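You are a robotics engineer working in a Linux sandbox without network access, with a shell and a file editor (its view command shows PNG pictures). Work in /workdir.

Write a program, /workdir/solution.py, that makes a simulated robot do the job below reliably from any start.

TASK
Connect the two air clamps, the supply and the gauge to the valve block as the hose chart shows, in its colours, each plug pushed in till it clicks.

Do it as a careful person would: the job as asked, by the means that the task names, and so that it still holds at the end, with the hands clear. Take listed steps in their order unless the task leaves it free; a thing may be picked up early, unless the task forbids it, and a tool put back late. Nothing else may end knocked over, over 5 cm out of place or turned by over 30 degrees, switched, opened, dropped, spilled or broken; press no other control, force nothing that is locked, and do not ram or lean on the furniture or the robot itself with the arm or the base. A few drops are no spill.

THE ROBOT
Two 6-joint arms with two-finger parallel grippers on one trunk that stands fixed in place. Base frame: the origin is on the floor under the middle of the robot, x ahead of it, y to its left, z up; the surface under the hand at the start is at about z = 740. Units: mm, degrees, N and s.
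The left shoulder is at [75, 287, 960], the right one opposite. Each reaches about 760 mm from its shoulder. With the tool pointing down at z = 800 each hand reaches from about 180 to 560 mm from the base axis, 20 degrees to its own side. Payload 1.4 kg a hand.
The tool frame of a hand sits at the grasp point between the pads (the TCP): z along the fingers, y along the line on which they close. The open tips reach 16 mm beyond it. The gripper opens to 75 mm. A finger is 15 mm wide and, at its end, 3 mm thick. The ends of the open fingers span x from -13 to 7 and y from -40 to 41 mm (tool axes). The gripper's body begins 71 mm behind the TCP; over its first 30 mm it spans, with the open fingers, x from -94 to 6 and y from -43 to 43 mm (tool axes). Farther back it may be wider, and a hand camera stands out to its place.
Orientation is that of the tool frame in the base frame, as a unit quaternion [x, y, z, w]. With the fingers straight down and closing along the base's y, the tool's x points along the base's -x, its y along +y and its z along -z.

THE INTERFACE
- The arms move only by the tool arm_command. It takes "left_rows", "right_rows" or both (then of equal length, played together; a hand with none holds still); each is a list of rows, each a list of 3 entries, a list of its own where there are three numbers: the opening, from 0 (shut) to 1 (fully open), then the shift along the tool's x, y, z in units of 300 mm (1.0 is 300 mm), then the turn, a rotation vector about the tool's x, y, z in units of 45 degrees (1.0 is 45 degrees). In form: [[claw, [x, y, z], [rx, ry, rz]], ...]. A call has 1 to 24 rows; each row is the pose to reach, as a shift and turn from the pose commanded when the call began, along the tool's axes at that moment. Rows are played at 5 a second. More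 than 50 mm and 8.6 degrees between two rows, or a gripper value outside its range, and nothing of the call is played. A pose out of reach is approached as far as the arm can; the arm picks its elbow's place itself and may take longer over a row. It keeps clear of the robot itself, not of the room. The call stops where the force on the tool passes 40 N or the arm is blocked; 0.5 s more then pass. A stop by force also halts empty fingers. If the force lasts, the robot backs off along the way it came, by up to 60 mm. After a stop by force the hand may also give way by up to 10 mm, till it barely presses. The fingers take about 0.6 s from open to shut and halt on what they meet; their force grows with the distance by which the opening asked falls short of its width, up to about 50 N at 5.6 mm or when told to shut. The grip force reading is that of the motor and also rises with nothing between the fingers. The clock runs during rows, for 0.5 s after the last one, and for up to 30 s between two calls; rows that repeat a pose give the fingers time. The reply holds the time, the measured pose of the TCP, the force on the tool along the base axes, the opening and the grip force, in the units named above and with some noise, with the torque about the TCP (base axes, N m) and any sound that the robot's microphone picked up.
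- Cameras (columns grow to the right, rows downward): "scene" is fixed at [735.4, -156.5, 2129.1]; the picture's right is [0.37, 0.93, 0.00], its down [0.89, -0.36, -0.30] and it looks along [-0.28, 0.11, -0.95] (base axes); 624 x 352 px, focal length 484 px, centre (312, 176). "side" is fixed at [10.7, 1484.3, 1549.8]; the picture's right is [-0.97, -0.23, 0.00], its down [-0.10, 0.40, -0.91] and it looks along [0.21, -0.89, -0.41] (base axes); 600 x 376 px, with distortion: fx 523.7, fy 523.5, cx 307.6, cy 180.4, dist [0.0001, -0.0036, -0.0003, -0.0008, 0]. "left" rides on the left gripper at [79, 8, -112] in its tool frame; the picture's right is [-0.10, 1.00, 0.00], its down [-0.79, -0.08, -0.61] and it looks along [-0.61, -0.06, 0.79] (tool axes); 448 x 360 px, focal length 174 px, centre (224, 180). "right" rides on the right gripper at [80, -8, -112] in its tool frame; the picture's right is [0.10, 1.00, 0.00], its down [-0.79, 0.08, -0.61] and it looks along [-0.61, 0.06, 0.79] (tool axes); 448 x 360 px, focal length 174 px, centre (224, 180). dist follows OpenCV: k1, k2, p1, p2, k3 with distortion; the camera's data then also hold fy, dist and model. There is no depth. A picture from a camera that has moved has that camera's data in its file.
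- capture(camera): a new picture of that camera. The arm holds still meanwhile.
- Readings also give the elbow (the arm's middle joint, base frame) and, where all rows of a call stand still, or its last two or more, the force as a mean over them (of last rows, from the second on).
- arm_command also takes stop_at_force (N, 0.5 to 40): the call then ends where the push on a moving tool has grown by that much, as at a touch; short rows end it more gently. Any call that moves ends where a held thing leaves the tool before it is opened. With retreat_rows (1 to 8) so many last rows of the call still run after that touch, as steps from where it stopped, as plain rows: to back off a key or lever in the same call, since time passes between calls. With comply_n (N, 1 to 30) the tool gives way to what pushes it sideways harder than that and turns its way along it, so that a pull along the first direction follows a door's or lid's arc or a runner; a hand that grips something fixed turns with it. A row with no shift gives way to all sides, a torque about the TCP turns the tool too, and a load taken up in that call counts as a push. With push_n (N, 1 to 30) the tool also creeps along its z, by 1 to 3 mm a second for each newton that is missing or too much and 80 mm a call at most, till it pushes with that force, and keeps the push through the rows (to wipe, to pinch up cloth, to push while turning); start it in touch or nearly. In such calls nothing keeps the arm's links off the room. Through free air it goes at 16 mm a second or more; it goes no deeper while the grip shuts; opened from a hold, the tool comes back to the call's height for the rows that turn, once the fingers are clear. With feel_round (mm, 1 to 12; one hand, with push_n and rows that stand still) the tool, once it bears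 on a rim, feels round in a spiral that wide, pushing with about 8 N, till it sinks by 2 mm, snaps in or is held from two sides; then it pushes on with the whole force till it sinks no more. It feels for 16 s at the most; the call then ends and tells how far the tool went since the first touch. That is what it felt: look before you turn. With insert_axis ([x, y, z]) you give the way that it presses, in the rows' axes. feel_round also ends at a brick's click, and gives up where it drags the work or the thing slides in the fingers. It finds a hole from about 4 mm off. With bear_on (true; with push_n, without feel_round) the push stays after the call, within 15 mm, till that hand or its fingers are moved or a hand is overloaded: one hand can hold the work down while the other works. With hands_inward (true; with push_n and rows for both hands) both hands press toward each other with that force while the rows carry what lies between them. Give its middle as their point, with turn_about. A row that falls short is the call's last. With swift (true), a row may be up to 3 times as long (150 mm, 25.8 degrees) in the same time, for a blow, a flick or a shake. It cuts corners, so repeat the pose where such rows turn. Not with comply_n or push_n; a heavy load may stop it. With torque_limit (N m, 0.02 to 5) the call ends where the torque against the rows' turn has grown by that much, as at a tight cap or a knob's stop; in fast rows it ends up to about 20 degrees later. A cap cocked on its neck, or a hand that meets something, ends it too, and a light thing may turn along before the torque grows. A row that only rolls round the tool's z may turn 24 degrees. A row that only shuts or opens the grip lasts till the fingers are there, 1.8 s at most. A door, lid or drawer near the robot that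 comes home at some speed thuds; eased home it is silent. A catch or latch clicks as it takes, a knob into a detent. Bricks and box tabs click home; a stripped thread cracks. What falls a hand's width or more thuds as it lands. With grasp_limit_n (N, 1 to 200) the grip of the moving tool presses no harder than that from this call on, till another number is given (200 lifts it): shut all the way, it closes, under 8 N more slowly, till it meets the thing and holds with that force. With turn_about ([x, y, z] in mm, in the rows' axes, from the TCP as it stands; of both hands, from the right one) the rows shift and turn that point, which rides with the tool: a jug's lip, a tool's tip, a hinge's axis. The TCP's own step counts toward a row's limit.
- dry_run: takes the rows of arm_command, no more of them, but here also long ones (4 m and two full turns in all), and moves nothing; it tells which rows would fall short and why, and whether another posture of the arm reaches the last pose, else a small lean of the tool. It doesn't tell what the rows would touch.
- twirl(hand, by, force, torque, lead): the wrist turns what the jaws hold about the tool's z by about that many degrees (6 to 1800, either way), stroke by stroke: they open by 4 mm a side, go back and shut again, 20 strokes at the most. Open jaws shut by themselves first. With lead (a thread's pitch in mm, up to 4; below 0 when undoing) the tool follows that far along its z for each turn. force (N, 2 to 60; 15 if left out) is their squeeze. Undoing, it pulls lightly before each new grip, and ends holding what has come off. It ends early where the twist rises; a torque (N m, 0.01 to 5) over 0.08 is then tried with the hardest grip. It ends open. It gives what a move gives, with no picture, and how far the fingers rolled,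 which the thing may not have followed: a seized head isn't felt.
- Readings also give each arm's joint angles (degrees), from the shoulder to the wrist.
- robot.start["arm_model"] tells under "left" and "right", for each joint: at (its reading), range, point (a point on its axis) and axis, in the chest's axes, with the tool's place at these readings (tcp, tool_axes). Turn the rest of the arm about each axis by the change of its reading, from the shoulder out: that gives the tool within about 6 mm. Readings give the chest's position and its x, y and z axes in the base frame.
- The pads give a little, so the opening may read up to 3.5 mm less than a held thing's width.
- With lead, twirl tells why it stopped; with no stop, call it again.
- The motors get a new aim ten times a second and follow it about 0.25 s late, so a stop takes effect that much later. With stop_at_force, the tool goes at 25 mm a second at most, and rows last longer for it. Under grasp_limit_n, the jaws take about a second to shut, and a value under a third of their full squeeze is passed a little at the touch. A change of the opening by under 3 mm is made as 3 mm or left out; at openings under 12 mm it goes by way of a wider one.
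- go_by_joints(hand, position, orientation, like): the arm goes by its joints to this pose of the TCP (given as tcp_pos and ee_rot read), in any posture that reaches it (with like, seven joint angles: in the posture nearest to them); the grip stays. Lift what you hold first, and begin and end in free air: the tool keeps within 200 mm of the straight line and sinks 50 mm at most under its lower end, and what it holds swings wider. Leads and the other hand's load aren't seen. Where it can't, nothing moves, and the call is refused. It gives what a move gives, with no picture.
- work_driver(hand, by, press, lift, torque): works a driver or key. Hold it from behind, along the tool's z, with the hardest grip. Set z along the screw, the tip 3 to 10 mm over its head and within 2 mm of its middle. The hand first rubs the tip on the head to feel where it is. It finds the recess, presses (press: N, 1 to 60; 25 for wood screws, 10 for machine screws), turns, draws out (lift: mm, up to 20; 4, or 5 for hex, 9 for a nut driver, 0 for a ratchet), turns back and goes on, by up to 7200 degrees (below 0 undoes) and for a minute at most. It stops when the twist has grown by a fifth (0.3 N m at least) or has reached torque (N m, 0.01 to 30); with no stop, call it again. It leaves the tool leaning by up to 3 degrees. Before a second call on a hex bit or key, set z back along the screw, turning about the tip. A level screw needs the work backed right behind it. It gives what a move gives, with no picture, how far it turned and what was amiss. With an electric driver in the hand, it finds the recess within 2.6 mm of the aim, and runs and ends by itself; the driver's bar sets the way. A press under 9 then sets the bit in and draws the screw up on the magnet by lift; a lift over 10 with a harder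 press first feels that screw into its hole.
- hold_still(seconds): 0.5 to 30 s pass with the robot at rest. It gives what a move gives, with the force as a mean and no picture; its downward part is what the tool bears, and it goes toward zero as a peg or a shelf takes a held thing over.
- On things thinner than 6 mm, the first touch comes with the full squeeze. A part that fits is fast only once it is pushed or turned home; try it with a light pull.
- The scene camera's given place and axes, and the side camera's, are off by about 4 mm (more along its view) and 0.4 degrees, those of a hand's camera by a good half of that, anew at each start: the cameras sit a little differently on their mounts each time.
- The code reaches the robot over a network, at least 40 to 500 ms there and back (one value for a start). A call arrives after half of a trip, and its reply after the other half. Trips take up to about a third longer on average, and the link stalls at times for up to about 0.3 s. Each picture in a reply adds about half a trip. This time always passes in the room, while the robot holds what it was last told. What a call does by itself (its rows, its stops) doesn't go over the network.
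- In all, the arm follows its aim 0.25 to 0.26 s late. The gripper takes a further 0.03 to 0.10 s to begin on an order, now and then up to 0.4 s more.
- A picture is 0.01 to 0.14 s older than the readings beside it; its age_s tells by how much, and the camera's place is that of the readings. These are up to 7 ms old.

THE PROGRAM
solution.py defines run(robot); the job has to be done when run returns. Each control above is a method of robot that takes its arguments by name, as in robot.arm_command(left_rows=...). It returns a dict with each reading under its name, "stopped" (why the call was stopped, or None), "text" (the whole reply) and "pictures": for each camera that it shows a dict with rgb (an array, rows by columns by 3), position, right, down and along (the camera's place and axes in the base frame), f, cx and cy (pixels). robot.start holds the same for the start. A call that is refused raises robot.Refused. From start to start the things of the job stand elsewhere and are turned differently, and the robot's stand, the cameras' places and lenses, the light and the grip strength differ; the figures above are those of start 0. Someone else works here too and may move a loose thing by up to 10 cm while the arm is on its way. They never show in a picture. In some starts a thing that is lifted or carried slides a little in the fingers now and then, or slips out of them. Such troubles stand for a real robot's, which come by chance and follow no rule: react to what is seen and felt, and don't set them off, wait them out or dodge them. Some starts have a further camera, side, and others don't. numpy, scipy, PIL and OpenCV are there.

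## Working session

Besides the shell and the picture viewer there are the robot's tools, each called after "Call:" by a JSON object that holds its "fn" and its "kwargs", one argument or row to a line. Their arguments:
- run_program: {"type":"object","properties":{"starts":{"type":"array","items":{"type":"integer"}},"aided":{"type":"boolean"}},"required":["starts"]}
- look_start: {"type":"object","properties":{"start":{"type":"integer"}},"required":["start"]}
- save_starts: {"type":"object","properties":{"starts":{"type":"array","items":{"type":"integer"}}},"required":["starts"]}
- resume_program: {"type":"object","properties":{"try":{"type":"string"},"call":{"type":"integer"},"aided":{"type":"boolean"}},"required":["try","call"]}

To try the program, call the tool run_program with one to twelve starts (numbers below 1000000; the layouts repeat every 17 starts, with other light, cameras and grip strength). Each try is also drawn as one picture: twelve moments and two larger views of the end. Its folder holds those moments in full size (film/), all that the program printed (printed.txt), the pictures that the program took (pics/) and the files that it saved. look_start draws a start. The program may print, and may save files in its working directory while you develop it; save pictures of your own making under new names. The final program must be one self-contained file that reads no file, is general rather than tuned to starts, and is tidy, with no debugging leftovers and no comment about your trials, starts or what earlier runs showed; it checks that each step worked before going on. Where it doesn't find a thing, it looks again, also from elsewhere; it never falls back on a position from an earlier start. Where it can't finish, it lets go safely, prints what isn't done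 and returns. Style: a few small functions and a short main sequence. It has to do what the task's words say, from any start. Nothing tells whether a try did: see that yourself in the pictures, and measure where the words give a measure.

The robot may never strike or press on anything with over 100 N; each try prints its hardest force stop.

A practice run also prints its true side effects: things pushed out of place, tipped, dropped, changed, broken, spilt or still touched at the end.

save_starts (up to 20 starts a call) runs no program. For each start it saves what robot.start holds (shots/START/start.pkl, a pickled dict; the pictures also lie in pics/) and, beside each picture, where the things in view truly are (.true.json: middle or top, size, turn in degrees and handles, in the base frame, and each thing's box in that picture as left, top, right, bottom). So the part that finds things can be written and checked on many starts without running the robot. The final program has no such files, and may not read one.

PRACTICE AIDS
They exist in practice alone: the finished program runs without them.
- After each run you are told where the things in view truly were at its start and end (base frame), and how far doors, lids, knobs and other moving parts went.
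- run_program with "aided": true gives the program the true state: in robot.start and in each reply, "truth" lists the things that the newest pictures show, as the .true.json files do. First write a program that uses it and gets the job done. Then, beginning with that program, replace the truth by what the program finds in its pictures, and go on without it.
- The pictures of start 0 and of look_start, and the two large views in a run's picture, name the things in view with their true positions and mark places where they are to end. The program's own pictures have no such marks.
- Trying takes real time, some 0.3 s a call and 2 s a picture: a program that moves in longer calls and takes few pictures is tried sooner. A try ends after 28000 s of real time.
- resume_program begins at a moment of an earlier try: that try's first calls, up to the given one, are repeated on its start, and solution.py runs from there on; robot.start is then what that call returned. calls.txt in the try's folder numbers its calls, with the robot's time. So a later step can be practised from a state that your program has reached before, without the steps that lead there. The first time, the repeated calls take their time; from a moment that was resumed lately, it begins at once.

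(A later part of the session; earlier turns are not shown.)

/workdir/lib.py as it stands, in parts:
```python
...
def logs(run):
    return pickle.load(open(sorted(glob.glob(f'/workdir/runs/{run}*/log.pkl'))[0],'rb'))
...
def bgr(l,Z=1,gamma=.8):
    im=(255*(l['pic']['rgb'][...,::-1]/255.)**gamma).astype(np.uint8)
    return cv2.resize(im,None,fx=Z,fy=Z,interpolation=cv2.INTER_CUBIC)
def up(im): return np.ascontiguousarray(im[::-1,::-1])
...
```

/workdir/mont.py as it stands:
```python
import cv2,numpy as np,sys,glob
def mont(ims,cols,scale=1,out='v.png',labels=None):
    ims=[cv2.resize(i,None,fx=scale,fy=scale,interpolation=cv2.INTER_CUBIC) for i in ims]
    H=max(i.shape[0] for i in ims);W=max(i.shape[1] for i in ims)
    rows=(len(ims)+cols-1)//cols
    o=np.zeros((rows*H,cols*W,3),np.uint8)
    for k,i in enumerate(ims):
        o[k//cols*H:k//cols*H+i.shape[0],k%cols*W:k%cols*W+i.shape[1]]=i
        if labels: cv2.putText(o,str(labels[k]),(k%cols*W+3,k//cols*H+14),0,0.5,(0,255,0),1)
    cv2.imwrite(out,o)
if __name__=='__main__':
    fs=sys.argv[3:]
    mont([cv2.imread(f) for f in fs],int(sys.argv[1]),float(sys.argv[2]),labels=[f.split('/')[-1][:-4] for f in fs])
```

```bash
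cd /workdir; cat src/plug.py; cat lib.py
```

```text
@dataclass(eq=False)
class Plug:
    """A plug's colour, the middle of its sleeve, and its axes (x towards the nose)."""

    colour: str
    centre: np.ndarray
    axes: np.ndarray
    score: float = 1.0
    port: int = None
    mate: "Plug" = None

    def at(self, along, aside=0.0, up=0.0):
        return self.centre + np.stack(np.broadcast_arrays(along, aside, up), -1) @ self.axes.T

    @property
    def yaw(self):
        return np.degrees(np.arctan2(self.axes[1, 0], self.axes[0, 0]))


def sample(image, pixels):
    return ndi.map_coordinates(image, np.moveaxis(pixels[..., ::-1], -1, 0), order=1)


def tint(view, colour):
    """How strongly each pixel shows a hose colour."""
    r, g, b = view.rgb.transpose(2, 0, 1)
    if colour == "white":
        size = int(28 * view.f / max(view.place[2] - TABLE_Z, 120))
        return ndi.white_tophat(view.rgb.min(2), size)
    return {"red": r - g - abs(g - b), "blue": b - (r + g) / 2, "yellow": np.minimum(r, g) - b}[colour]


def cover(view, colour):
    """The share of each pixel that a hose or sleeve of this colour covers."""
    image = cv2.GaussianBlur(tint(view, colour), (0, 0), 0.6)
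    floor = 0.55 * np.median(view.rgb[:150]) * (2 if colour in ("white", "yellow") else 1)
    return np.clip(image / np.maximum(0.8 * ndi.maximum_filter(image, 7), floor), 0, 1)


def in_sight(view, points):
    """Which points are in the picture and not behind the fingers."""
    (tcp, R), pixels = view.tool, view.project(points)
    eye, ends = (view.place - tcp) @ R, (points - tcp) @ R
    _, y, z = np.moveaxis(eye + (ends - eye) * (eye[0] / np.maximum(eye[0] - ends[..., :1], 1)), -1, 0)
    aside = abs(y) - view.gap / 2
    covered = (z < -45) | (z < 18) & (aside > -2) & (aside < 4 + 0.5 * (16 - z))
    return ~covered & (abs(pixels - view.centre) < view.centre - 1).all(-1)


def find_plugs(view, colour, spots):
    """Plugs lying at any of the spots: a thick sleeve, then a steel ferrule, then the hose."""
    image, steel = cover(view, colour), colour != "white"
    disc = grid([-3, 3], [-3, 3], [2])
    spots = spots[sample(image, view.project(spots[:, None] + disc)).min(1) > 0.55]
    yaws = np.arange(-180, 180, 7.5)
    along = turn(np.outer(yaws, UP))[:, :, 0]
    aside = np.cross(along, (view.place - spots)[:, None])
    aside /= norm(aside, axis=2, keepdims=True)
    frames = np.stack([along + 0 * aside, aside, np.cross(aside, along)], 2)

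    def seen(*axes):
        return sample(image, view.project(spots[:, None, None] + grid(*axes) @ frames)).mean(2)

    scores = (seen([-11, -6, 0, 6, 11], [-5, 0, 5], [6]) ** 2 * np.minimum(1, 0.2 + seen([-30, -36, -42], [0], [3]))
              * (1 - 0.6 * seen([-9, 0, 9], [-11, 11], [0])) * (1 - 0.6 * seen([-22, -28], [-7.5, 7.5], [0]))
              * (1 - 0.7 * seen([24, 34], [-6, 6], [2])) * (1 - 0.5 * seen([38], [0], [2]))
              * (1 - steel * seen([-21, -18], [-2, 2], [4.5])))
    plugs = []
    for k in np.argsort(-scores.max(1)):
        if scores[k].max() > 0.3 and all(norm(spots[k] - plug.centre) > 13 for plug in plugs):
            plugs.append(Plug(colour, spots[k], turn(yaws[scores[k].argmax()] * UP), scores[k].max()))
    return plugs


def outline(eye, collar):
    """Points, tangents and inner points of the coloured outline, in the plug's own axes."""
    x = np.array([1.0, 0, 0])
    angles = np.arange(28) * np.pi / 14
    ring = np.c_[0 * angles, np.cos(angles), np.sin(angles)]
    parts = []
    for end in (-1, 1):
        points = end * SLEEVE * x + SLEEVE_R * ring
        facing = ((eye - points) * ring).sum(1) > 0
        keep = facing != (end * eye[0] > SLEEVE)
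        parts.append((points[keep], np.cross(x, ring)[keep], 0 * points[keep]))
    middle, reach = np.arctan2(eye[2], eye[1]), np.hypot(eye[1], eye[2])
    for radius, places in ((SLEEVE_R, np.linspace(-12, 12, 9)), (HOSE_R, np.linspace(-40, -31, 4))):
        for sign in (-1, 1):
            angle = middle + sign * np.arccos(min(1, radius / reach))
            inner = np.outer(places, x)
            parts.append((inner + radius * np.array([0, np.cos(angle), np.sin(angle)]), 0 * inner + x, inner))
    points, tangents, inner = map(np.concatenate, zip(*parts))
    rays = points[:, None] + np.linspace(0.01, 0.4, 40)[:, None] * (eye - points)[:, None]
    along, off = rays[..., 0], norm(rays[..., 1:], axis=2)
    hidden = ((along < -SLEEVE) & (along > -FERRULE - 10) & (off < FERRULE_R + 0.5)).any(1) & (points[:, 0] > -FERRULE)
    parts = [(points[~hidden], tangents[~hidden], inner[~hidden])]
    if collar and eye[0] < -3 * FERRULE:
        near = ring[ring @ eye > 0.6 * reach]
        parts.append((FERRULE_R * near - SLEEVE * x, np.cross(x, near), SLEEVE_R * near - SLEEVE * x))
    return tuple(map(np.concatenate, zip(*parts)))


def fit_plug(view, guess, sigma, spans=(5, 3, 2, 1.5), start=0.0):
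    """Refines a plug on its outline (sigma: along, aside, up, pitch, yaw); the score is the share of it seen."""
    image, step = cv2.GaussianBlur(tint(view, guess.colour), (0, 0), 0.5), np.r_[start, np.zeros(4)]

    def posed(step):
        return guess.centre + guess.axes @ step[:3], guess.axes @ turn([0, step[3], step[4]])

    for span in spans:
        c, A = posed(step)
        points, tangents, inner = outline((view.place - c) @ A, guess.colour != "white")
        pixels, ahead, inside = (view.project(c + q @ A.T) for q in (points, points + tangents, inner))
        normals = (ahead - pixels)[:, ::-1] * [1, -1]
        normals *= (np.sign(((inside - pixels) * normals).sum(1)) / (norm(normals, axis=1) + 1e-9))[:, None]
        offsets = np.arange(-span, span + 0.05, 0.1)
        line = pixels[:, None] + offsets[:, None] * normals[:, None]
        rise = sample(image, line + 0.7 * normals[:, None]) - sample(image, line - 0.7 * normals[:, None])
        best = (rise * np.exp(-0.4 * (offsets / span) ** 2)).argmax(1)
        edges, strength = line[np.arange(len(line)), best], rise.max(1)
        weight = np.clip(strength / (0.5 * np.percentile(strength, 70) + 5), 0, 1)

        def misses(step):
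            c, A = posed(step)
            return ((view.project(c + points @ A.T) - edges) * normals).sum(1)

        def residual(step):
            miss = misses(step) / (0.25 * span)
            return np.r_[step / sigma, weight * np.sign(miss) * np.sqrt(np.log1p(miss ** 2))]

        step = least_squares(residual, step, method="lm").x
    return Plug(guess.colour, *posed(step), np.mean((abs(misses(step)) < 0.7) & (weight > 0.5)))


def trace_half(view, image, plug, steps=31, beam=300):
    """The likeliest ways from a plug to the middle of its hose, best first: paths, last headings and costs."""
    starts, bends = grid(np.arange(-4, 4.1, 1), np.arange(-12, 12.1, 4)), np.arange(-20, 20.1, 4)
    paths, yaws = plug.at(-FERRULE, starts[:, :1]), plug.yaw + 180 + starts[:, 1]
    costs, last = ((starts / [4, 12]) ** 2).sum(1), np.zeros(len(starts))
    stride, rise = HOSE_LENGTH / 2 / steps, paths[0, 0, 2] - TABLE_Z - HOSE_R
    for k in range(1, steps + 1):
        old, new = np.divmod(np.arange(len(paths) * len(bends)), len(bends))
        costs = costs[old] + (bends[new] / 30) ** 2 + ((bends[new] - last[old]) / 16) ** 2
        yaws, last = yaws[old] + bends[new], bends[new]
        points = paths[old, -1] + stride * np.c_[np.cos(np.radians(yaws)), np.sin(np.radians(yaws)), 0 * yaws]
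        points[:, 2] = TABLE_Z + HOSE_R + rise * np.exp(-(k * stride / 165) ** 2)
        costs += np.where(in_sight(view, points), 1 - sample(image, view.project(points)), 0.25)
        order = np.argsort(costs)
        cells = np.round(np.c_[points[order, :2] / 2, yaws[order] / 8]) @ [1e6, 1e3, 1]
        keep = order[np.sort(np.unique(cells, return_index=True)[1])[:beam]]
        paths = np.concatenate([paths[old[keep]], points[keep, None]], 1)
        yaws, last, costs = yaws[keep], last[keep], costs[keep]
    return paths, np.radians(yaws), costs


def link_costs(view, plugs):
    """For each two plugs of one colour, how badly a hose of the known length between them fits the picture."""
    image, halves, links = cover(view, plugs[0].colour), [], np.zeros((len(plugs), len(plugs)))
    for plug in plugs:
        paths, yaws, costs = trace_half(view, image, plug)
        halves.append((view.at_height(view.project(paths[:, -1]), TABLE_Z + HOSE_R) @ [1, 1j, 0], yaws, costs))
    for i, j in itertools.combinations(range(len(plugs)), 2):
        (p, a, cost_p), (q, b, cost_q) = halves[i], halves[j]
        gap = (q - p[:, None]) * np.exp(-1j * a)[:, None]
        misfit = (gap.real / 7) ** 2 + (gap.imag / 4) ** 2 + (1 + np.cos(b - a[:, None])) / 0.04
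        links[i, j] = links[j, i] = min(40, (cost_p[:, None] + cost_q + misfit).min())
    return links
import pickle,sys,glob,numpy as np,cv2
from mont import mont
def load(*parts):
    g={}
    exec('\n'.join(open(f'/workdir/src/{p}.py').read() for p in parts),g);return g
def logs(run):
    return pickle.load(open(sorted(glob.glob(f'/workdir/runs/{run}*/log.pkl'))[0],'rb'))
np.set_printoptions(suppress=True,precision=1,linewidth=170)
def vw(g,l):
    v=g['View'](l['pic']);v.place,v.axes,v.tool,v.gap,v.ports=l['place'],l['axes'],l['tool'],l['gap'],l['seen'];return v
def rowof(g,l):
    r=g['Row']();r.state=l['state'].copy();r.cov=l['cov'].copy();r.filled=set(l['filled']);return r
def bgr(l,Z=1,gamma=.8):
    im=(255*(l['pic']['rgb'][...,::-1]/255.)**gamma).astype(np.uint8)
    return cv2.resize(im,None,fx=Z,fy=Z,interpolation=cv2.INTER_CUBIC)
def up(im): return np.ascontiguousarray(im[::-1,::-1])
def dots(im,v,P,Z,col=(0,255,0),r=1):
    for q in (v.project(np.reshape(P,(-1,3)))+.5)*Z: cv2.circle(im,tuple(np.clip(q,-9999,9999).round().astype(int).tolist()),r,col,-1)
def crop(im,v,c,Z,half=(30,30)):
    u=((v.project(c)+.5)*Z).round().astype(int)
    return cv2.getRectSubPix(im,(int(2*half[0]*Z),int(2*half[1]*Z)),(float(u[0]),float(u[1])))
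```

View /workdir/runs/042_start0/film.png

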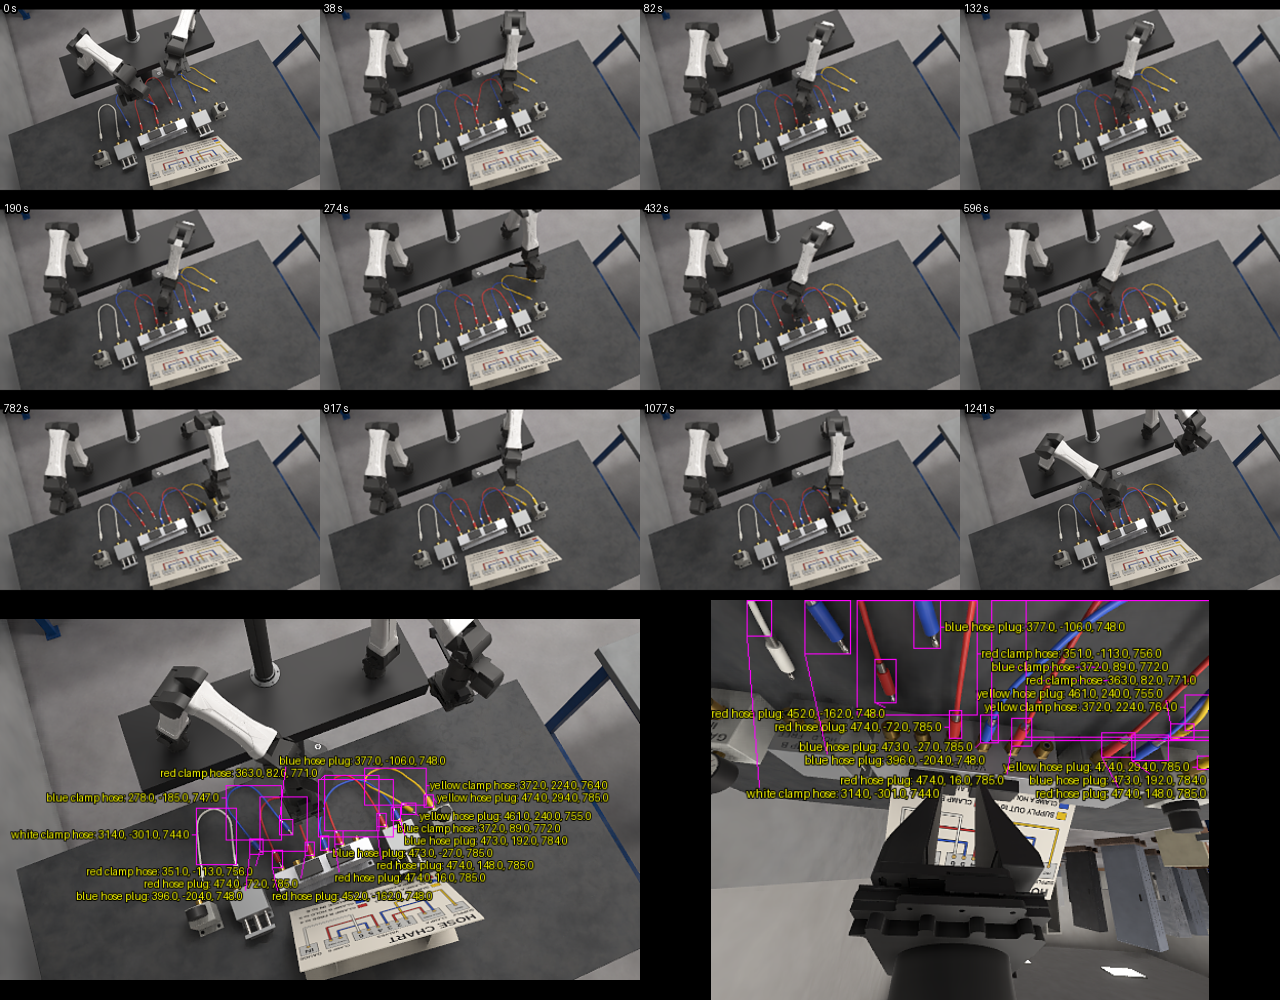

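```bash
cd /workdir; grep -v "links\|^        " runs/042_start0/printed.txt | cut -c1-150 | sed -n 1,170p
```

```text
[15] SURVEY left pic 4 [] t18
[18] CONNECT red [-118  117] y4 s0.92 -> 2
[20]    wob 19 [-1.6  2.2 -1.3]
[21]    again red [-117  120] y4 s0.96 [ 1.5  3.3  0.0] pic 7
[22]    wob 15 [-1.9 -0.5  2.4]
[23]   pick () True [-132.3  118.8  758.7] [ 0.1 -0.0  3.9] w13.3 t31
[24]   carry [-64.0 201.0 789.3] 789 err [-5.3 -5.0  1.2] w 13.3
[25]    wob 19 [-2.9 -0.4 -2.0]
[26]   held [ 18.1   0.3 -11.8] [-0.0  0.8 -0.1] w 13.3 ports [0, 2, 3, 4, 5, 6, 7] pic 8
[27]    push 12 0 [ 5.2 -0.8 -1.8] [ 0.1  0.2 -0.1]
[28]    push 24 2 [ 6.7  0.5 -0.5] [ 0.2 -0.3  0.4]
[29]    push 12 13 [13.7  0.0 -2.1] [ 0.2 -0.4  0.3]
[30]    ! ['heard: snap', 'row 10 (left hand): the arm was blocked']
[30]    push 22 33 [ 20.4   1.2   0.1] [-0.4 -2.4  0.8]
[30]  insert 2 True
[38] SURVEY left pic 9 [2] t62
[41] CONNECT red [-106   28] y-38 s0.48 -> 4
[43]    wob 19 [ 5.5  1.4  0.9]
[44]    again red [-105   28] y-39 s0.87 [ 0.9  0.7  0.4] pic 12
[45]    wob 15 [-0.8  3.2  1.8]
[46]   pick () True [-115.6   38.0  759.1] [ -0.1   0.0 -38.5] w13.3 t75
[47]   carry [-64.0  69.0 789.3] 789 err [-4.1 -3.5  5.7] w 13.3
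[48]    wob 19 [-2.0  2.7 -4.0]
[49]   held [ 20.0  -0.0 -11.4] [-0.0 -0.3 -0.7] w 13.3 ports [1, 4, 6, 7, 8, 9] pic 13
[50]    push 12 0 [ 4.4 -2.5  1.0] [-0.2 -0.1 -0.2]
[51]    push 24 2 [ 6.7 -0.8  3.7] [-0.3 -0.6  0.4]
[52]    push 12 13 [ 9.8 -0.3  3.1] [ 0.2 -0.2  0.1]
[53]    ! ['row 13 (left hand): the arm was blocked']
[53]    push 22 33 [ 15.4   0.7   5.3] [-0.5 -1.4  0.8]
[54]    push 9 0 [ 6.4 -4.3  0.9] [-2.3 -4.9  2.0]
[55]    wob 19 [23.2 -5.2  7.7]
[56]   held [ 17.8   0.3 -11.3] [-0.0 13.8 -0.7] w 13.3 ports [1, 3, 5, 6, 7, 8] pic 14
[57]    push 12 0 [-13.7  12.3  -8.3] [ 3.0  4.0 -0.3]
[58]    push 24 2 [-18.2   3.8  12.1] [ 1.4  1.3  0.4]
[59]    push 12 13 [-10.0   6.2  10.5] [ 1.0  1.4  0.7]
[60]    push 9 0 [-58.8  12.0  -2.3] [ 3.0  4.2 -0.8]
[61]    wob 19 [-20.5  10.0  -6.6]
[62]   held [ 17.7   0.5 -12.0] [ 0.0 11.0 -0.8] w 13.3 ports [1, 4, 6, 7, 8, 9] pic 15
[63]    push 12 0 [ 1.9  1.2 -4.8] [ 0.8  0.5  0.4]
[64]    push 24 2 [ 2.1  2.9  2.8] [ 0.3  0.2  0.1]
[65]    push 12 13 [ 2.3  3.4 -1.2] [ 0.9  0.7 -0.2]
[66]    push 9 0 [-25.5   2.6  -6.3] [ 0.8  0.5  0.1]
[67]    wob 19 [-1.2  1.0  1.4]
[68]   held [ 18.7   0.2 -11.9] [ 0.0  7.1 -0.3] w 13.3 ports [1, 4, 6, 7, 8, 9] pic 16
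[69]    push 12 0 [ 3.8  0.8 -3.1] [ 0.2  0.4  0.2]
[70]    push 24 2 [ 5.0 -1.7  1.5] [-0.5  0.1  0.1]
[71]    push 12 13 [11.4 -2.5  0.2] [-0.4 -0.1  0.1]
[72]    ! ['row 13 (left hand): the arm was blocked']
[72]    push 22 33 [16.1 -1.3  1.5] [-1.3 -0.8  1.0]
[73]    ! ['row 13 (left hand): the arm was blocked']
[73]    push 22 35 [16.5 -0.5  1.8] [-1.3 -1.6  0.2]
[74]    ! ['row 14 (left hand): the arm was blocked']
[74]    push 24 37 [16.7 -0.5  2.1] [-1.7 -1.2  0.7]
[75]    push 9 0 [ 4.7 -5.6  1.2] [-2.8 -4.2  1.2]
[75]  insert 4 False
[76]   carry [-109.0   69.0  757.5] 789 err [  9.8  11.5  11.0] w 13.3
[84] SURVEY left pic 17 [2] t178
[87] CONNECT red [-70  71] y-25 s0.80 -> 4
[89]    wob 19 [ 4.0  7.4 -0.4]
[90]    again red [-69  70] y-25 s1.00 [ 1.0  0.1 -0.0] pic 20
[91]    wob 15 [-1.4  0.1  1.8]
[92]   pick () True [-81.2  76.0 758.2] [  0.0   0.0 -25.5] w13.3 t191
[93]   carry [-64.0  69.0 789.3] 789 err [-1.3 -5.7  7.6] w 13.3
[94]    wob 19 [ 1.0 -2.2  1.6]
[95]   held [ 17.7   0.2 -12.0] [-0.0 -0.1 -1.0] w 13.3 ports [1, 3, 4, 6, 7, 8, 9] pic 21
[96]    push 12 0 [ 6.8 -0.9  0.8] [-0.4 -0.4  0.2]
[97]    push 24 2 [ 8.9  1.4  0.4] [-0.2 -0.0  0.3]
[98]    push 12 13 [15.6  0.9 -0.9] [ 0.1 -0.3  0.1]
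[99]    ! ['heard: snap', 'row 13 (left hand): the arm was blocked']
[99]    push 22 33 [22.5  2.2 -0.8] [-0.6 -1.9  0.8]
[99]  insert 4 True
[107] SURVEY left pic 22 [2, 4] t222
[110] CONNECT blue [-75 251] y-4 s0.76 -> 1
[112]    wob 19 [ 2.2  4.6  2.8]
[113]    again blue [-75 252] y-4 s0.98 [ 0.4  0.4  0.0] pic 25
[114]    wob 15 [-5.0  0.2  1.6]
[115]   pick () True [-93.2 252.2 758.1] [ 0.0  0.6 -4.3] w13.3 t235
[116]   carry [-64.0 245.0 789.3] 789 err [ 0.4 -2.5  2.3] w 13.3
[117]    wob 19 [-0.5 -0.9 -0.2]
[118]   held [ 21.2  -0.3 -11.4] [-0.0 -1.2 -1.0] w 13.3 ports [0, 1, 3, 5, 6] pic 26
[119]    push 12 0 [ 5.7 -1.6 -2.1] [-0.2 -0.3  0.1]
[120]    push 24 2 [ 8.2 -0.8 -1.5] [ 0.3 -0.3  0.6]
[121]    push 12 13 [14.3 -1.0 -2.7] [-0.0 -0.5  0.3]
[122]    ! ['heard: snap', 'row 10 (left hand): the arm was blocked']
[122]    push 22 33 [ 21.4   0.2   0.1] [-0.4 -2.8  0.7]
[122]  insert 1 True
[130] SURVEY left pic 27 [1, 2, 4] t265
[133] CONNECT yellow [-135  408] y51 s0.92 -> 0
[135]    wob 19 [ 1.7 -0.1 -0.0]
[136]    again yellow [-135  410] y51 s0.95 [ 1.4  1.0  0.5] pic 30
[137]    ! ['row 15 (left hand): the force on the tool passed its limit at 40 N (the readings are from after the stop)']
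[137]    wob 15 [-0.5 -1.2  2.3]
[138]   pick () True [-145.5  398.5  758.7] [  0.6   0.1  50.5] w13.3 t279
[139]   carry [-64.0 349.0 789.3] 789 err [-0.6  5.3 -1.4] w 13.3
[140]    wob 19 [-2.1  0.2 -1.9]
[141]   held [ 17.9  -0.4 -12.7] [-0.0 -0.0 -0.2] w 13.3 ports [0, 3] pic 31
[142]    push 12 0 [ 6.7  0.3 -2.2] [-0.1 -0.1  0.1]
[143]    push 24 2 [ 8.8 -0.0 -1.7] [ 0.4 -0.4  0.4]
[144]    push 12 13 [15.1 -0.5 -3.0] [ 0.1 -0.5  0.1]
[145]    ! ['heard: snap', 'row 10 (left hand): the arm was blocked']
[145]    push 22 33 [22.1  0.5 -1.4] [ 0.1 -2.9  0.1]
[145]  insert 0 True
[153] SURVEY left pic 32 [0, 1, 2, 4] t311
[157] SHIFT red [-35  -2] y-9 s0.76 (5,)
[161]    wob 19 [ 6.1 -0.4  3.9]
[162]    again red [-34  -1] y-9 s1.00 [ 1.0  0.7 -0.3] pic 35
[163]    wob 15 [-3.9 -0.3  1.3]
[164]   pick (0, 30.0) True [-51.3  -0.0 757.8] [ 0.3  0.2 -8.8] w13.3 t324
[165]   carry [-94.0  -9.9 757.5] 768 err [ 5.9  1.8  0.7] w 13.3
[173] SURVEY left pic 36 [0, 1, 2, 4] t336
[176] CONNECT blue [-37 142] y-17 s0.78 -> 5
[178]    wob 19 [-3.2  1.3 -3.1]
[179]    again blue [-37 142] y-16 s0.98 [ 0.6  0.5 -0.2] pic 39
[180]    wob 15 [-2.7 -0.1  1.5]
[181]   pick () True [-52.3 145.9 757.9] [  0.2   0.4 -15.7] w13.7 t349
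[182]   carry [-64.0  25.0 789.3] 831 err [-4.2  6.9  3.9] w 13.7
[183]    wob 19 [-2.5  4.2 -2.8]
[184]   held [ 15.5   0.5 -10.5] [-0.0  0.7 -2.3] w 13.7 ports [3, 5, 7, 8, 9, 10] pic 40
[185]    push 12 0 [ 1.9 -4.4  1.5] [-0.2  0.2 -0.5]
[186]    push 24 2 [18.4 -3.5 16.4] [-1.2 -3.1  1.1]
[187]    push 12 13 [18.1 -2.9 14.6] [-1.2 -2.8  0.7]
[188]    push 9 0 [-23.7   1.2  -4.7] [ 0.3  0.1 -0.0]
[189]    wob 19 [ 2.0 -1.4  2.5]
[190]   held [ 17.6   0.2 -11.0] [-0.0 -0.5 -1.9] w 13.3 ports [3, 5, 7, 8, 9, 10] pic 41
[191]    push 12 0 [ 4.8 -1.5  0.3] [-0.3  0.0 -0.0]
[192]    push 24 2 [ 12.3   9.2   5.9] [ 1.9 -1.2  1.6]
[193]    push 12 13 [ 15.7   9.0   6.2] [ 1.9 -1.5  0.7]
[194]    push 9 0 [-24.3   4.8 -12.4] [ 1.1  0.9  0.2]
[195]    wob 19 [ 0.7 -0.6 -0.6]
[196]   held [ 17.5   0.1 -11.4] [-0.0  2.4 -2.0] w 13.3 ports [3, 5, 7, 8, 9, 10] pic 42
[197]    push 12 0 [ 4.6 -2.0  0.6] [-0.1 -0.2 -0.2]
[198]    push 24 2 [ 6.6  2.4  1.6] [ 0.8 -0.0  0.4]
[199]    push 12 13 [ 12.1   2.5   0.1] [ 0.8 -0.3  0.2]
[200]    ! ['row 13 (left hand): the arm was blocked']
[200]    push 22 33 [ 16.4   4.4   1.2] [ 0.2 -1.1  0.9]
[201]    ! ['row 13 (left hand): the arm was blocked']
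[201]    push 22 35 [ 17.5   5.3   1.3] [ 0.0 -1.6  0.1]
[202]    ! ['row 14 (left hand): the arm was blocked']
[202]    push 24 37 [ 18.0   5.6   1.4] [-0.6 -1.7  0.6]
[203]    push 9 0 [-16.9  11.4 -11.1] [ 2.4  0.4  0.6]
[204]    wob 19 [ 5.4 10.2 -0.9]
[205]   held [ 15.1   0.7 -11.4] [ 0.0  8.0 -1.2] w 13.3 ports [3, 6, 7, 8, 9] pic 43
[206]    push 12 0 [ 4.4 -0.3 -2.2] [ 0.3  0.0  0.2]
[207]    push 24 2 [ 5.0 -0.7  1.9] [ 0.5 -0.1  0.0]
[208]    push 12 13 [10.7 -0.9  0.7] [ 0.3 -0.4 -0.0]
[209]    ! ['row 13 (left hand): the arm was blocked']
[209]    push 22 33 [ 16.0   0.6   2.3] [-0.5 -1.1  1.2]
[210]    ! ['row 13 (left hand): the arm was blocked']
[210]    push 22 35 [ 17.4   1.2   1.7] [-0.8 -2.0  0.3]
[211]    ! ['heard: snap', 'row 14 (left hand): the arm was blocked']
[211]    push 24 37 [ 19.3   1.5   2.1] [-1.3 -1.8  0.9]
[211]  insert 5 True
[219] SURVEY left pic 44 [0, 1, 2, 4, 5] t455
[223] SHIFT blue [-178  -11] y42 s0.70 (6,)
[227]    wob 19 [ 8.4  5.5 -3.4]
[228]    again blue [-176   -4] y42 s0.89 [ 5.8  4.7  2.4] pic 47
[229]    ! ["left hand out of reach, approached as far as the arm can: row 1 (row 1: the arm would meet the robot's body; short by 4.0 mm and 1"]
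[229]    wob 15 [ 0.0 -5.7 34.5]
[229]   pick (0, 30.0) False [-186.5  -18.8  790.8] [ 1.0 -1.0 43.3] w25.5 t465
[237] SURVEY left pic 48 [0, 1, 2, 4, 5] t474
[240] CONNECT red [-69  -7] y-7 s0.86 -> 6
[242]    wob 19 [-5.9  0.6  0.8]
[243]    again red [-68  -6] y-7 s1.00 [ 1.0  1.2  0.3] pic 51
[244]    wob 15 [-2.1  0.4  2.2]
[245]   pick () True [-83.0  -4.9 758.8] [-0.1  0.4 -6.7] w13.3 t487
[246]   carry [-64.0 -19.0 789.3] 789 err [-1.3 -4.7  5.6] w 13.3
[247]    wob 19 [ 0.6 -0.9  1.1]
[248]   held [ 17.7   0.2 -11.4] [-0.0 -0.1 -0.3] w 13.3 ports [3, 6, 8, 9, 10] pic 52
[249]    push 12 0 [ 4.3 -2.4  1.6] [-0.6 -0.1 -0.1]
[250]    push 24 2 [ 13.2   9.7   2.7] [ 1.7 -1.2  1.4]
```

```bash
cd /workdir; cat t2.py; cat mont.py; cat t8.py; tail -5 runs/042_start0/printed.txt | cut -c1-200; nproc; free -g
```

```text
from lib import *
g=load('core','plug','job')
L=logs('026');ids=list(map(int,sys.argv[3:]))
mont([up(bgr(L[i],float(sys.argv[2]))) for i in ids],int(sys.argv[1]),labels=[f"{i} {L[i]['tag']} {L[i]['seen']}" for i in ids])
import cv2,numpy as np,sys,glob
def mont(ims,cols,scale=1,out='v.png',labels=None):
    ims=[cv2.resize(i,None,fx=scale,fy=scale,interpolation=cv2.INTER_CUBIC) for i in ims]
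    H=max(i.shape[0] for i in ims);W=max(i.shape[1] for i in ims)
    rows=(len(ims)+cols-1)//cols
    o=np.zeros((rows*H,cols*W,3),np.uint8)
    for k,i in enumerate(ims):
        o[k//cols*H:k//cols*H+i.shape[0],k%cols*W:k%cols*W+i.shape[1]]=i
        if labels: cv2.putText(o,str(labels[k]),(k%cols*W+3,k//cols*H+14),0,0.5,(0,255,0),1)
    cv2.imwrite(out,o)
if __name__=='__main__':
    fs=sys.argv[3:]
    mont([cv2.imread(f) for f in fs],int(sys.argv[1]),float(sys.argv[2]),labels=[f.split('/')[-1][:-4] for f in fs])
from lib import *
g=load('core','plug','plan','job');globals().update({k:g[k] for k in g if not k.startswith('__')})
L=logs(sys.argv[1]);ims=[]
for k in map(int,sys.argv[2:]):
    l=L[k];v=vw(g,l);port=abs(PORT_Y-v.tool[0][1]).argmin();c=COLOUR[port]
    h=held_plug(v,c);p,R=v.tool;im=bgr(l,6)
    if h:
        pl=Plug(c,p+R@h.centre,R@h.axes)
        pts,_,_=outline((v.place-pl.centre)@pl.axes,c!='white');dots(im,v,pl.centre+pts@pl.axes.T,6)
        base=turn(l['state'][2]*UP)@pl.at(2)+np.r_[l['state'][:2],0]
        t=[np.array(t['centre']) for t in l['truth'] or [] if t['name']==c+' hose plug'];t=min(t,key=lambda t:norm(t-base)) if t else None
        print(k,port,'est',base,'true',t,'state',l['state'][:3],'rel',pl.at(2)-PORTS[port])
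    dots(im,v,PORTS,6,(255,0,255),2)
    ims.append(up(crop(im,v,p+[20,0,-5],6,(45,45))))
cv2.imwrite('v.png',np.hstack(ims))
Not done: no white plug has clicked into valve 6.
Not done: no blue plug has clicked into B HOLD.
Not done: no red plug has clicked into B FREE.
Not done: no white plug has clicked into GAUGE IN.
FILLED [0, 1, 2, 4, 5, 6] cpu 116
2
               total        used        free      shared  buff/cache   available
Mem:               3           0           3           0           0           3
Swap:              0           0           0
```

```bash
cd /workdir; grep -v "links\|^        " runs/042_start0/printed.txt | cut -c1-130 | sed -n 171,300p
```

```text
[251]    push 12 13 [ 15.1  10.1   1.9] [ 1.8 -1.2  0.6]
[252]    push 9 0 [-24.0   5.1 -14.0] [ 1.2  0.7  0.1]
[253]    wob 19 [-0.4  1.0 -1.6]
[254]   held None w 13.7 ports [3, 6, 8, 9, 10] pic 53
[254]  insert 6 False
[255]   carry [-109.0  -19.0  757.5] 789 err [ 6.7 -4.3 14.7] w 13.3
[263] SURVEY left pic 54 [0, 1, 2, 4, 5] t524
[266] CONNECT red [-73  -9] y0 s0.89 -> 6
[268]    wob 19 [ 1.1 -1.8  2.4]
[269]    again red [-72  -8] y-0 s0.95 [ 0.9  1.7  0.1] pic 57
[270]    wob 15 [-3.9  0.8  2.0]
[271]   pick () True [-89.7  -7.3 758.4] [ 0.3  0.4 -0.0] w13.3 t537
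[272]   carry [-64.0 -19.0 789.3] 789 err [ 1.1 -1.7  5.4] w 13.3
[273]    wob 19 [-2.7  3.7 -3.4]
[274]   held [ 19.2   0.2 -11.4] [ 0.0  0.4 -0.2] w 13.3 ports [3, 6, 8, 9, 10] pic 58
[275]    push 12 0 [ 4.6 -6.2  3.0] [-0.7 -0.4 -0.3]
[276]    push 24 2 [ 16.4   7.4   8.6] [ 1.8 -1.4  1.4]
[277]    push 12 13 [ 16.0   8.0   6.5] [ 2.0 -1.4  0.7]
[278]    push 9 0 [-24.3   2.3 -13.7] [ 1.1  0.4 -0.0]
[279]    wob 19 [ 1.5 -1.3  0.6]
[280]   held [ 18.4   0.6 -11.6] [ 0.0  6.9 -0.5] w 13.3 ports [3, 6, 8, 9, 10] pic 59
[281]    push 12 0 [ 3.7 -2.7  0.1] [-0.3 -0.1 -0.0]
[282]    push 24 2 [  9.5  10.1   3.9] [ 2.2 -0.7  1.4]
[283]    push 12 13 [ 14.5  10.0   4.1] [ 2.0 -1.3  0.9]
[284]    push 9 0 [-24.6   2.0 -11.7] [ 0.8  0.4 -0.1]
[285]    wob 19 [-0.1 -1.4  3.0]
[286]   held None w 13.3 ports [3, 6, 8, 9, 10] pic 60
[286]  insert 6 False
[287]   carry [-109.0  -19.0  757.5] 789 err [ 4.5 -3.4 12.4] w 13.3
[295] SURVEY left pic 61 [0, 1, 2, 4, 5] t593
[298] CONNECT red [-78 -14] y2 s0.95 -> 6
[300]    wob 19 [ 0.9 -2.0  0.9]
[301]    again red [-77 -12] y1 s0.96 [ 1.2  1.9  0.2] pic 64
[302]    wob 15 [-2.4  1.6  1.8]
[303]   pick () True [-92.6 -10.9 758.3] [ 0.3  0.2  1.3] w13.3 t606
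[304]   carry [-64.0 -19.0 789.3] 789 err [-0.7  0.0  4.5] w 13.3
[305]    wob 19 [-0.4  0.8 -1.3]
[306]   held [ 18.1   0.4 -11.9] [ 0.0  0.7  0.1] w 13.3 ports [3, 6, 8, 9, 10] pic 65
[307]    push 12 0 [ 6.0 -1.4  0.8] [-0.3 -0.5 -0.0]
[308]    push 24 2 [11.4  9.4 -3.0] [ 2.2 -0.7  1.3]
[309]    push 12 13 [17.2 10.4 -3.3] [ 2.2 -1.0  0.6]
[310]    push 9 0 [-24.3   6.4 -17.6] [ 1.7  0.9 -0.0]
[311]    wob 19 [-0.1  0.8 -0.9]
[312]   held None w 13.3 ports [3, 6, 8, 9, 10] pic 66
[312]  insert 6 False
[313]   carry [-109.0  -19.0  757.5] 789 err [ 4.6 -2.3 13.1] w 13.3
[321] SURVEY left pic 67 [0, 1, 2, 4, 5] t643
[324] CONNECT red [-81  -5] y7 s0.95 -> 6
[326]    wob 19 [-1.0  0.9 -2.0]
[327]    again red [-80  -4] y7 s0.98 [ 1.3  1.5  0.4] pic 70
[328]    wob 15 [-1.3  0.4  3.6]
[329]   pick () True [-94.5  -4.8 760.0] [-0.0  0.1  6.6] w13.3 t657
[330]   carry [-64.0 -19.0 789.3] 789 err [ 0.1 -3.9  7.2] w 13.3
[331]    wob 19 [-0.4  0.1 -0.4]
[332]   held [ 16.3   0.3 -12.5] [-0.0  0.8  0.0] w 13.3 ports [3, 6, 8, 9, 10] pic 71
[333]    push 12 0 [ 4.3 -3.7  2.4] [-0.4 -0.0 -0.1]
[334]    push 24 2 [ 13.6  10.2   2.4] [ 2.0 -1.7  1.4]
[335]    push 12 13 [ 15.4  10.8   1.4] [ 2.2 -1.5  0.7]
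[336]    push 9 0 [-23.3   5.3 -12.2] [ 1.3  0.4  0.1]
[337]    wob 19 [ 1.4 -0.5  1.5]
[338]   held [ 15.7   0.2 -13.7] [ 0.0 11.4 -0.3] w 13.3 ports [3, 6, 8, 9, 10] pic 72
[339]    push 12 0 [ 2.7  1.0 -3.1] [ 0.6  0.4  0.3]
[340]    push 24 2 [ 7.9  8.9  0.8] [ 2.3 -0.2  1.3]
[341]    push 12 13 [ 14.1   9.7   0.6] [ 1.8 -0.8  1.1]
[342]    push 9 0 [-26.7   5.4 -12.0] [ 1.3  0.7 -0.0]
[343]    wob 19 [-0.9  2.2  0.7]
[344]   held None w 13.3 ports [3, 6, 8, 9, 10] pic 73
[344]  insert 6 False
[345]   carry [-109.0  -19.0  757.5] 789 err [ 4.4 -5.6 14.2] w 13.3
[353] SURVEY left pic 74 [0, 1, 2, 4, 5] t714
[356] CONNECT red [-77 -11] y3 s0.89 -> 6
[358]    wob 19 [-0.1 -2.5  0.3]
[359]    again red [-76 -10] y3 s0.96 [ 1.4  1.8  0.2] pic 77
[360]    wob 15 [-1.0  1.1  2.5]
[361]   pick () True [-90.7  -9.4 758.7] [ 0.2  0.2  3.6] w13.3 t727
[362]   carry [-64.0 -19.0 789.3] 789 err [-0.1 -2.8  7.1] w 13.3
[363]    wob 19 [-0.2  0.9  0.9]
[364]   held [ 17.6  -0.1 -12.6] [-0.0 -0.2  0.1] w 13.3 ports [3, 6, 8, 9, 10] pic 78
[365]    push 12 0 [ 6.2 -3.3  0.8] [-0.4 -0.6  0.2]
[366]    push 24 2 [ 13.0   9.9   2.1] [ 2.3 -1.0  1.2]
[367]    push 12 13 [ 17.0  10.0   1.7] [ 2.0 -1.4  0.8]
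[368]    push 9 0 [-22.4   5.5 -17.4] [ 1.5  0.6  0.0]
[369]    wob 19 [-0.2  0.1 -1.8]
[370]   held [ 15.9  -0.0 -12.5] [-0.0 10.8  0.0] w 13.3 ports [3, 6, 8, 9, 10] pic 79
[371]    push 12 0 [ 3.8 -2.6 -1.4] [ 0.0  0.3  0.3]
[372]    push 24 2 [  9.2  10.1   0.5] [ 2.0 -0.0  1.5]
[373]    push 12 13 [ 14.9   9.8   1.2] [ 1.9 -0.7  1.1]
[374]    push 9 0 [-24.7   3.6 -14.1] [ 1.2  0.7  0.2]
[375]    wob 19 [ 0.8 -1.0  1.1]
[376]   held None w 13.3 ports [3, 6, 8, 9, 10] pic 80
[376]  insert 6 False
[377]   carry [-109.0  -19.0  757.5] 789 err [ 3.5 -0.5 14.2] w 13.3
[385] SURVEY left pic 81 [0, 1, 2, 4, 5] t784
[388] CONNECT red [-79  -8] y5 s0.89 -> 6
[390]    wob 19 [-3.5  2.8 -4.0]
[391]    again red [-77  -6] y4 s1.00 [ 1.7  1.8 -0.1] pic 84
[392]    wob 15 [ 0.3 -2.9  6.3]
[393]   pick () True [-90.1  -9.8 762.7] [-0.6 -0.3  4.2] w13.3 t798
[394]   carry [-64.0 -19.0 789.3] 789 err [ 3.4 -4.6 11.2] w 13.3
[395]    wob 19 [ 2.0 -2.8  4.7]
[396]   held [ 11.4  -0.0 -14.2] [-0.0  2.2 -1.2] w 13.3 ports [3, 6, 8, 9, 10] pic 85
[397]    push 12 0 [ 3.2  0.8 -1.6] [ 0.3  0.5 -0.2]
[398]    push 24 2 [ 4.5  0.0  0.6] [ 0.7  0.4 -0.1]
[399]    push 12 13 [ 9.8  0.2 -0.5] [ 0.1 -0.1 -0.1]
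[400]    ! ['heard: snap', 'row 13 (left hand): the arm was blocked']
[400]    push 22 33 [ 17.3   1.8   1.1] [-0.7 -1.5  0.7]
[400]  insert 6 True
[408] SURVEY left pic 86 [0, 1, 2, 4, 5, 6] t830
[414] SURVEY left pic 89 [0, 1, 2, 4, 5, 6] t838
[420] SURVEY left pic 92 [0, 1, 2, 4, 5, 6] t847
[424] SHIFT yellow [-20 286] y57 s0.72 (3,)
[428]    wob 19 [-0.8  8.2  2.0]
[429]    again None None pic 95
[429]   pick (0, 30.0) False [-33.1 276.9 797.7] [ 0.6 -0.8 58.2] w26.6 t856
[437] SURVEY left pic 96 [0, 1, 2, 4, 5, 6] t866
[441] SHIFT yellow [-22 286] y54 s0.38 (3,)
[445]    wob 19 [ 0.7 -1.8  2.1]
[446]    again None None pic 99
[446]   pick (-42, 30.0) False [-58.0 233.5 797.4] [-0.2 -0.4 54.0] w26.6 t876
[454] SURVEY left pic 100 [0, 1, 2, 4, 5, 6] t886
[458] SHIFT yellow [-23 286] y54 s0.33 (3,)
[462]    wob 19 [-3.5 -5.9  6.1]
[463]    again None None pic 103
[463]   pick (-20, 30.0) False [-50.3 247.9 801.3] [-0.3  0.9 53.8] w26.3 t896
[471] SURVEY left pic 104 [0, 1, 2, 4, 5, 6] t906
[477] SURVEY left pic 107 [0, 1, 2, 4, 5, 6] t914
[483] SURVEY left pic 110 [0, 1, 2, 4, 5, 6] t922
[487] SHIFT yellow [-21 286] y56 s0.69 (3,)
[491]    wob 19 [ 0.2  7.5 -0.5]
[492]    again None None pic 113
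```

```bash
cd /workdir; cat > t2.py <<'E'
from lib import *
L=logs(sys.argv[1]);ids=list(map(int,sys.argv[4:]))
mont([up(bgr(L[i],float(sys.argv[3]))) for i in ids],int(sys.argv[2]),labels=[f"{i} {L[i].get('tag')} {L[i].get('seen')}" for i in ids])
E
python3 t2.py 042 3 1.2 4 9 17 22 27 32 36 44 48; cp v.png v0.png; python3 t8.py 042 8 13 21 26 31 40 41 42 43 52
```

```text
8 2 est [422.4 154.9 775.8] true [434. 151. 777.] state [470.6 -45.5   0.3] rel [-47.1   2.6  -9.5]
13 4 est [425.6  26.7 773.4] true [438.  22. 774.] state [470.5 -44.9   0.3] rel [-44.6   5.8 -11.9]
21 4 est [427.1  21.6 778.5] true [438.  18. 780.] state [470.3 -45.9   0.1] rel [-43.    1.6  -6.8]
26 1 est [428.5 196.9 777.5] true [439. 193. 779.] state [470.5 -45.6   0.1] rel [-41.3   0.7  -7.8]
31 0 est [424.5 302.3 774.7] true [434. 298. 777.] state [472.  -46.1   0.2] rel [-46.2   2.6 -10.6]
40 5 est [421.7 -16.4 774.7] true [434. -21. 775.] state [472.  -46.    0.2] rel [-50.1   7.8 -10.6]
41 5 est [430.4 -21.8 781.6] true [441. -25. 782.] state [471.8 -46.2   0.2] rel [-41.3   2.6  -3.7]
42 5 est [427.9 -21.7 776.9] true [439. -25. 777.] state [471.8 -46.2   0.2] rel [-43.8   2.7  -8.4]
43 5 est [430.7  -9.  776.6] true [444. -13. 776.] state [471.7 -46.3   0.2] rel [-40.9  15.4  -8.7]
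52 6 est [427.5 -66.  778.4] true [438. -70. 779.] state [471.8 -46.4   0.2] rel [-44.4   2.6  -6.9]
```

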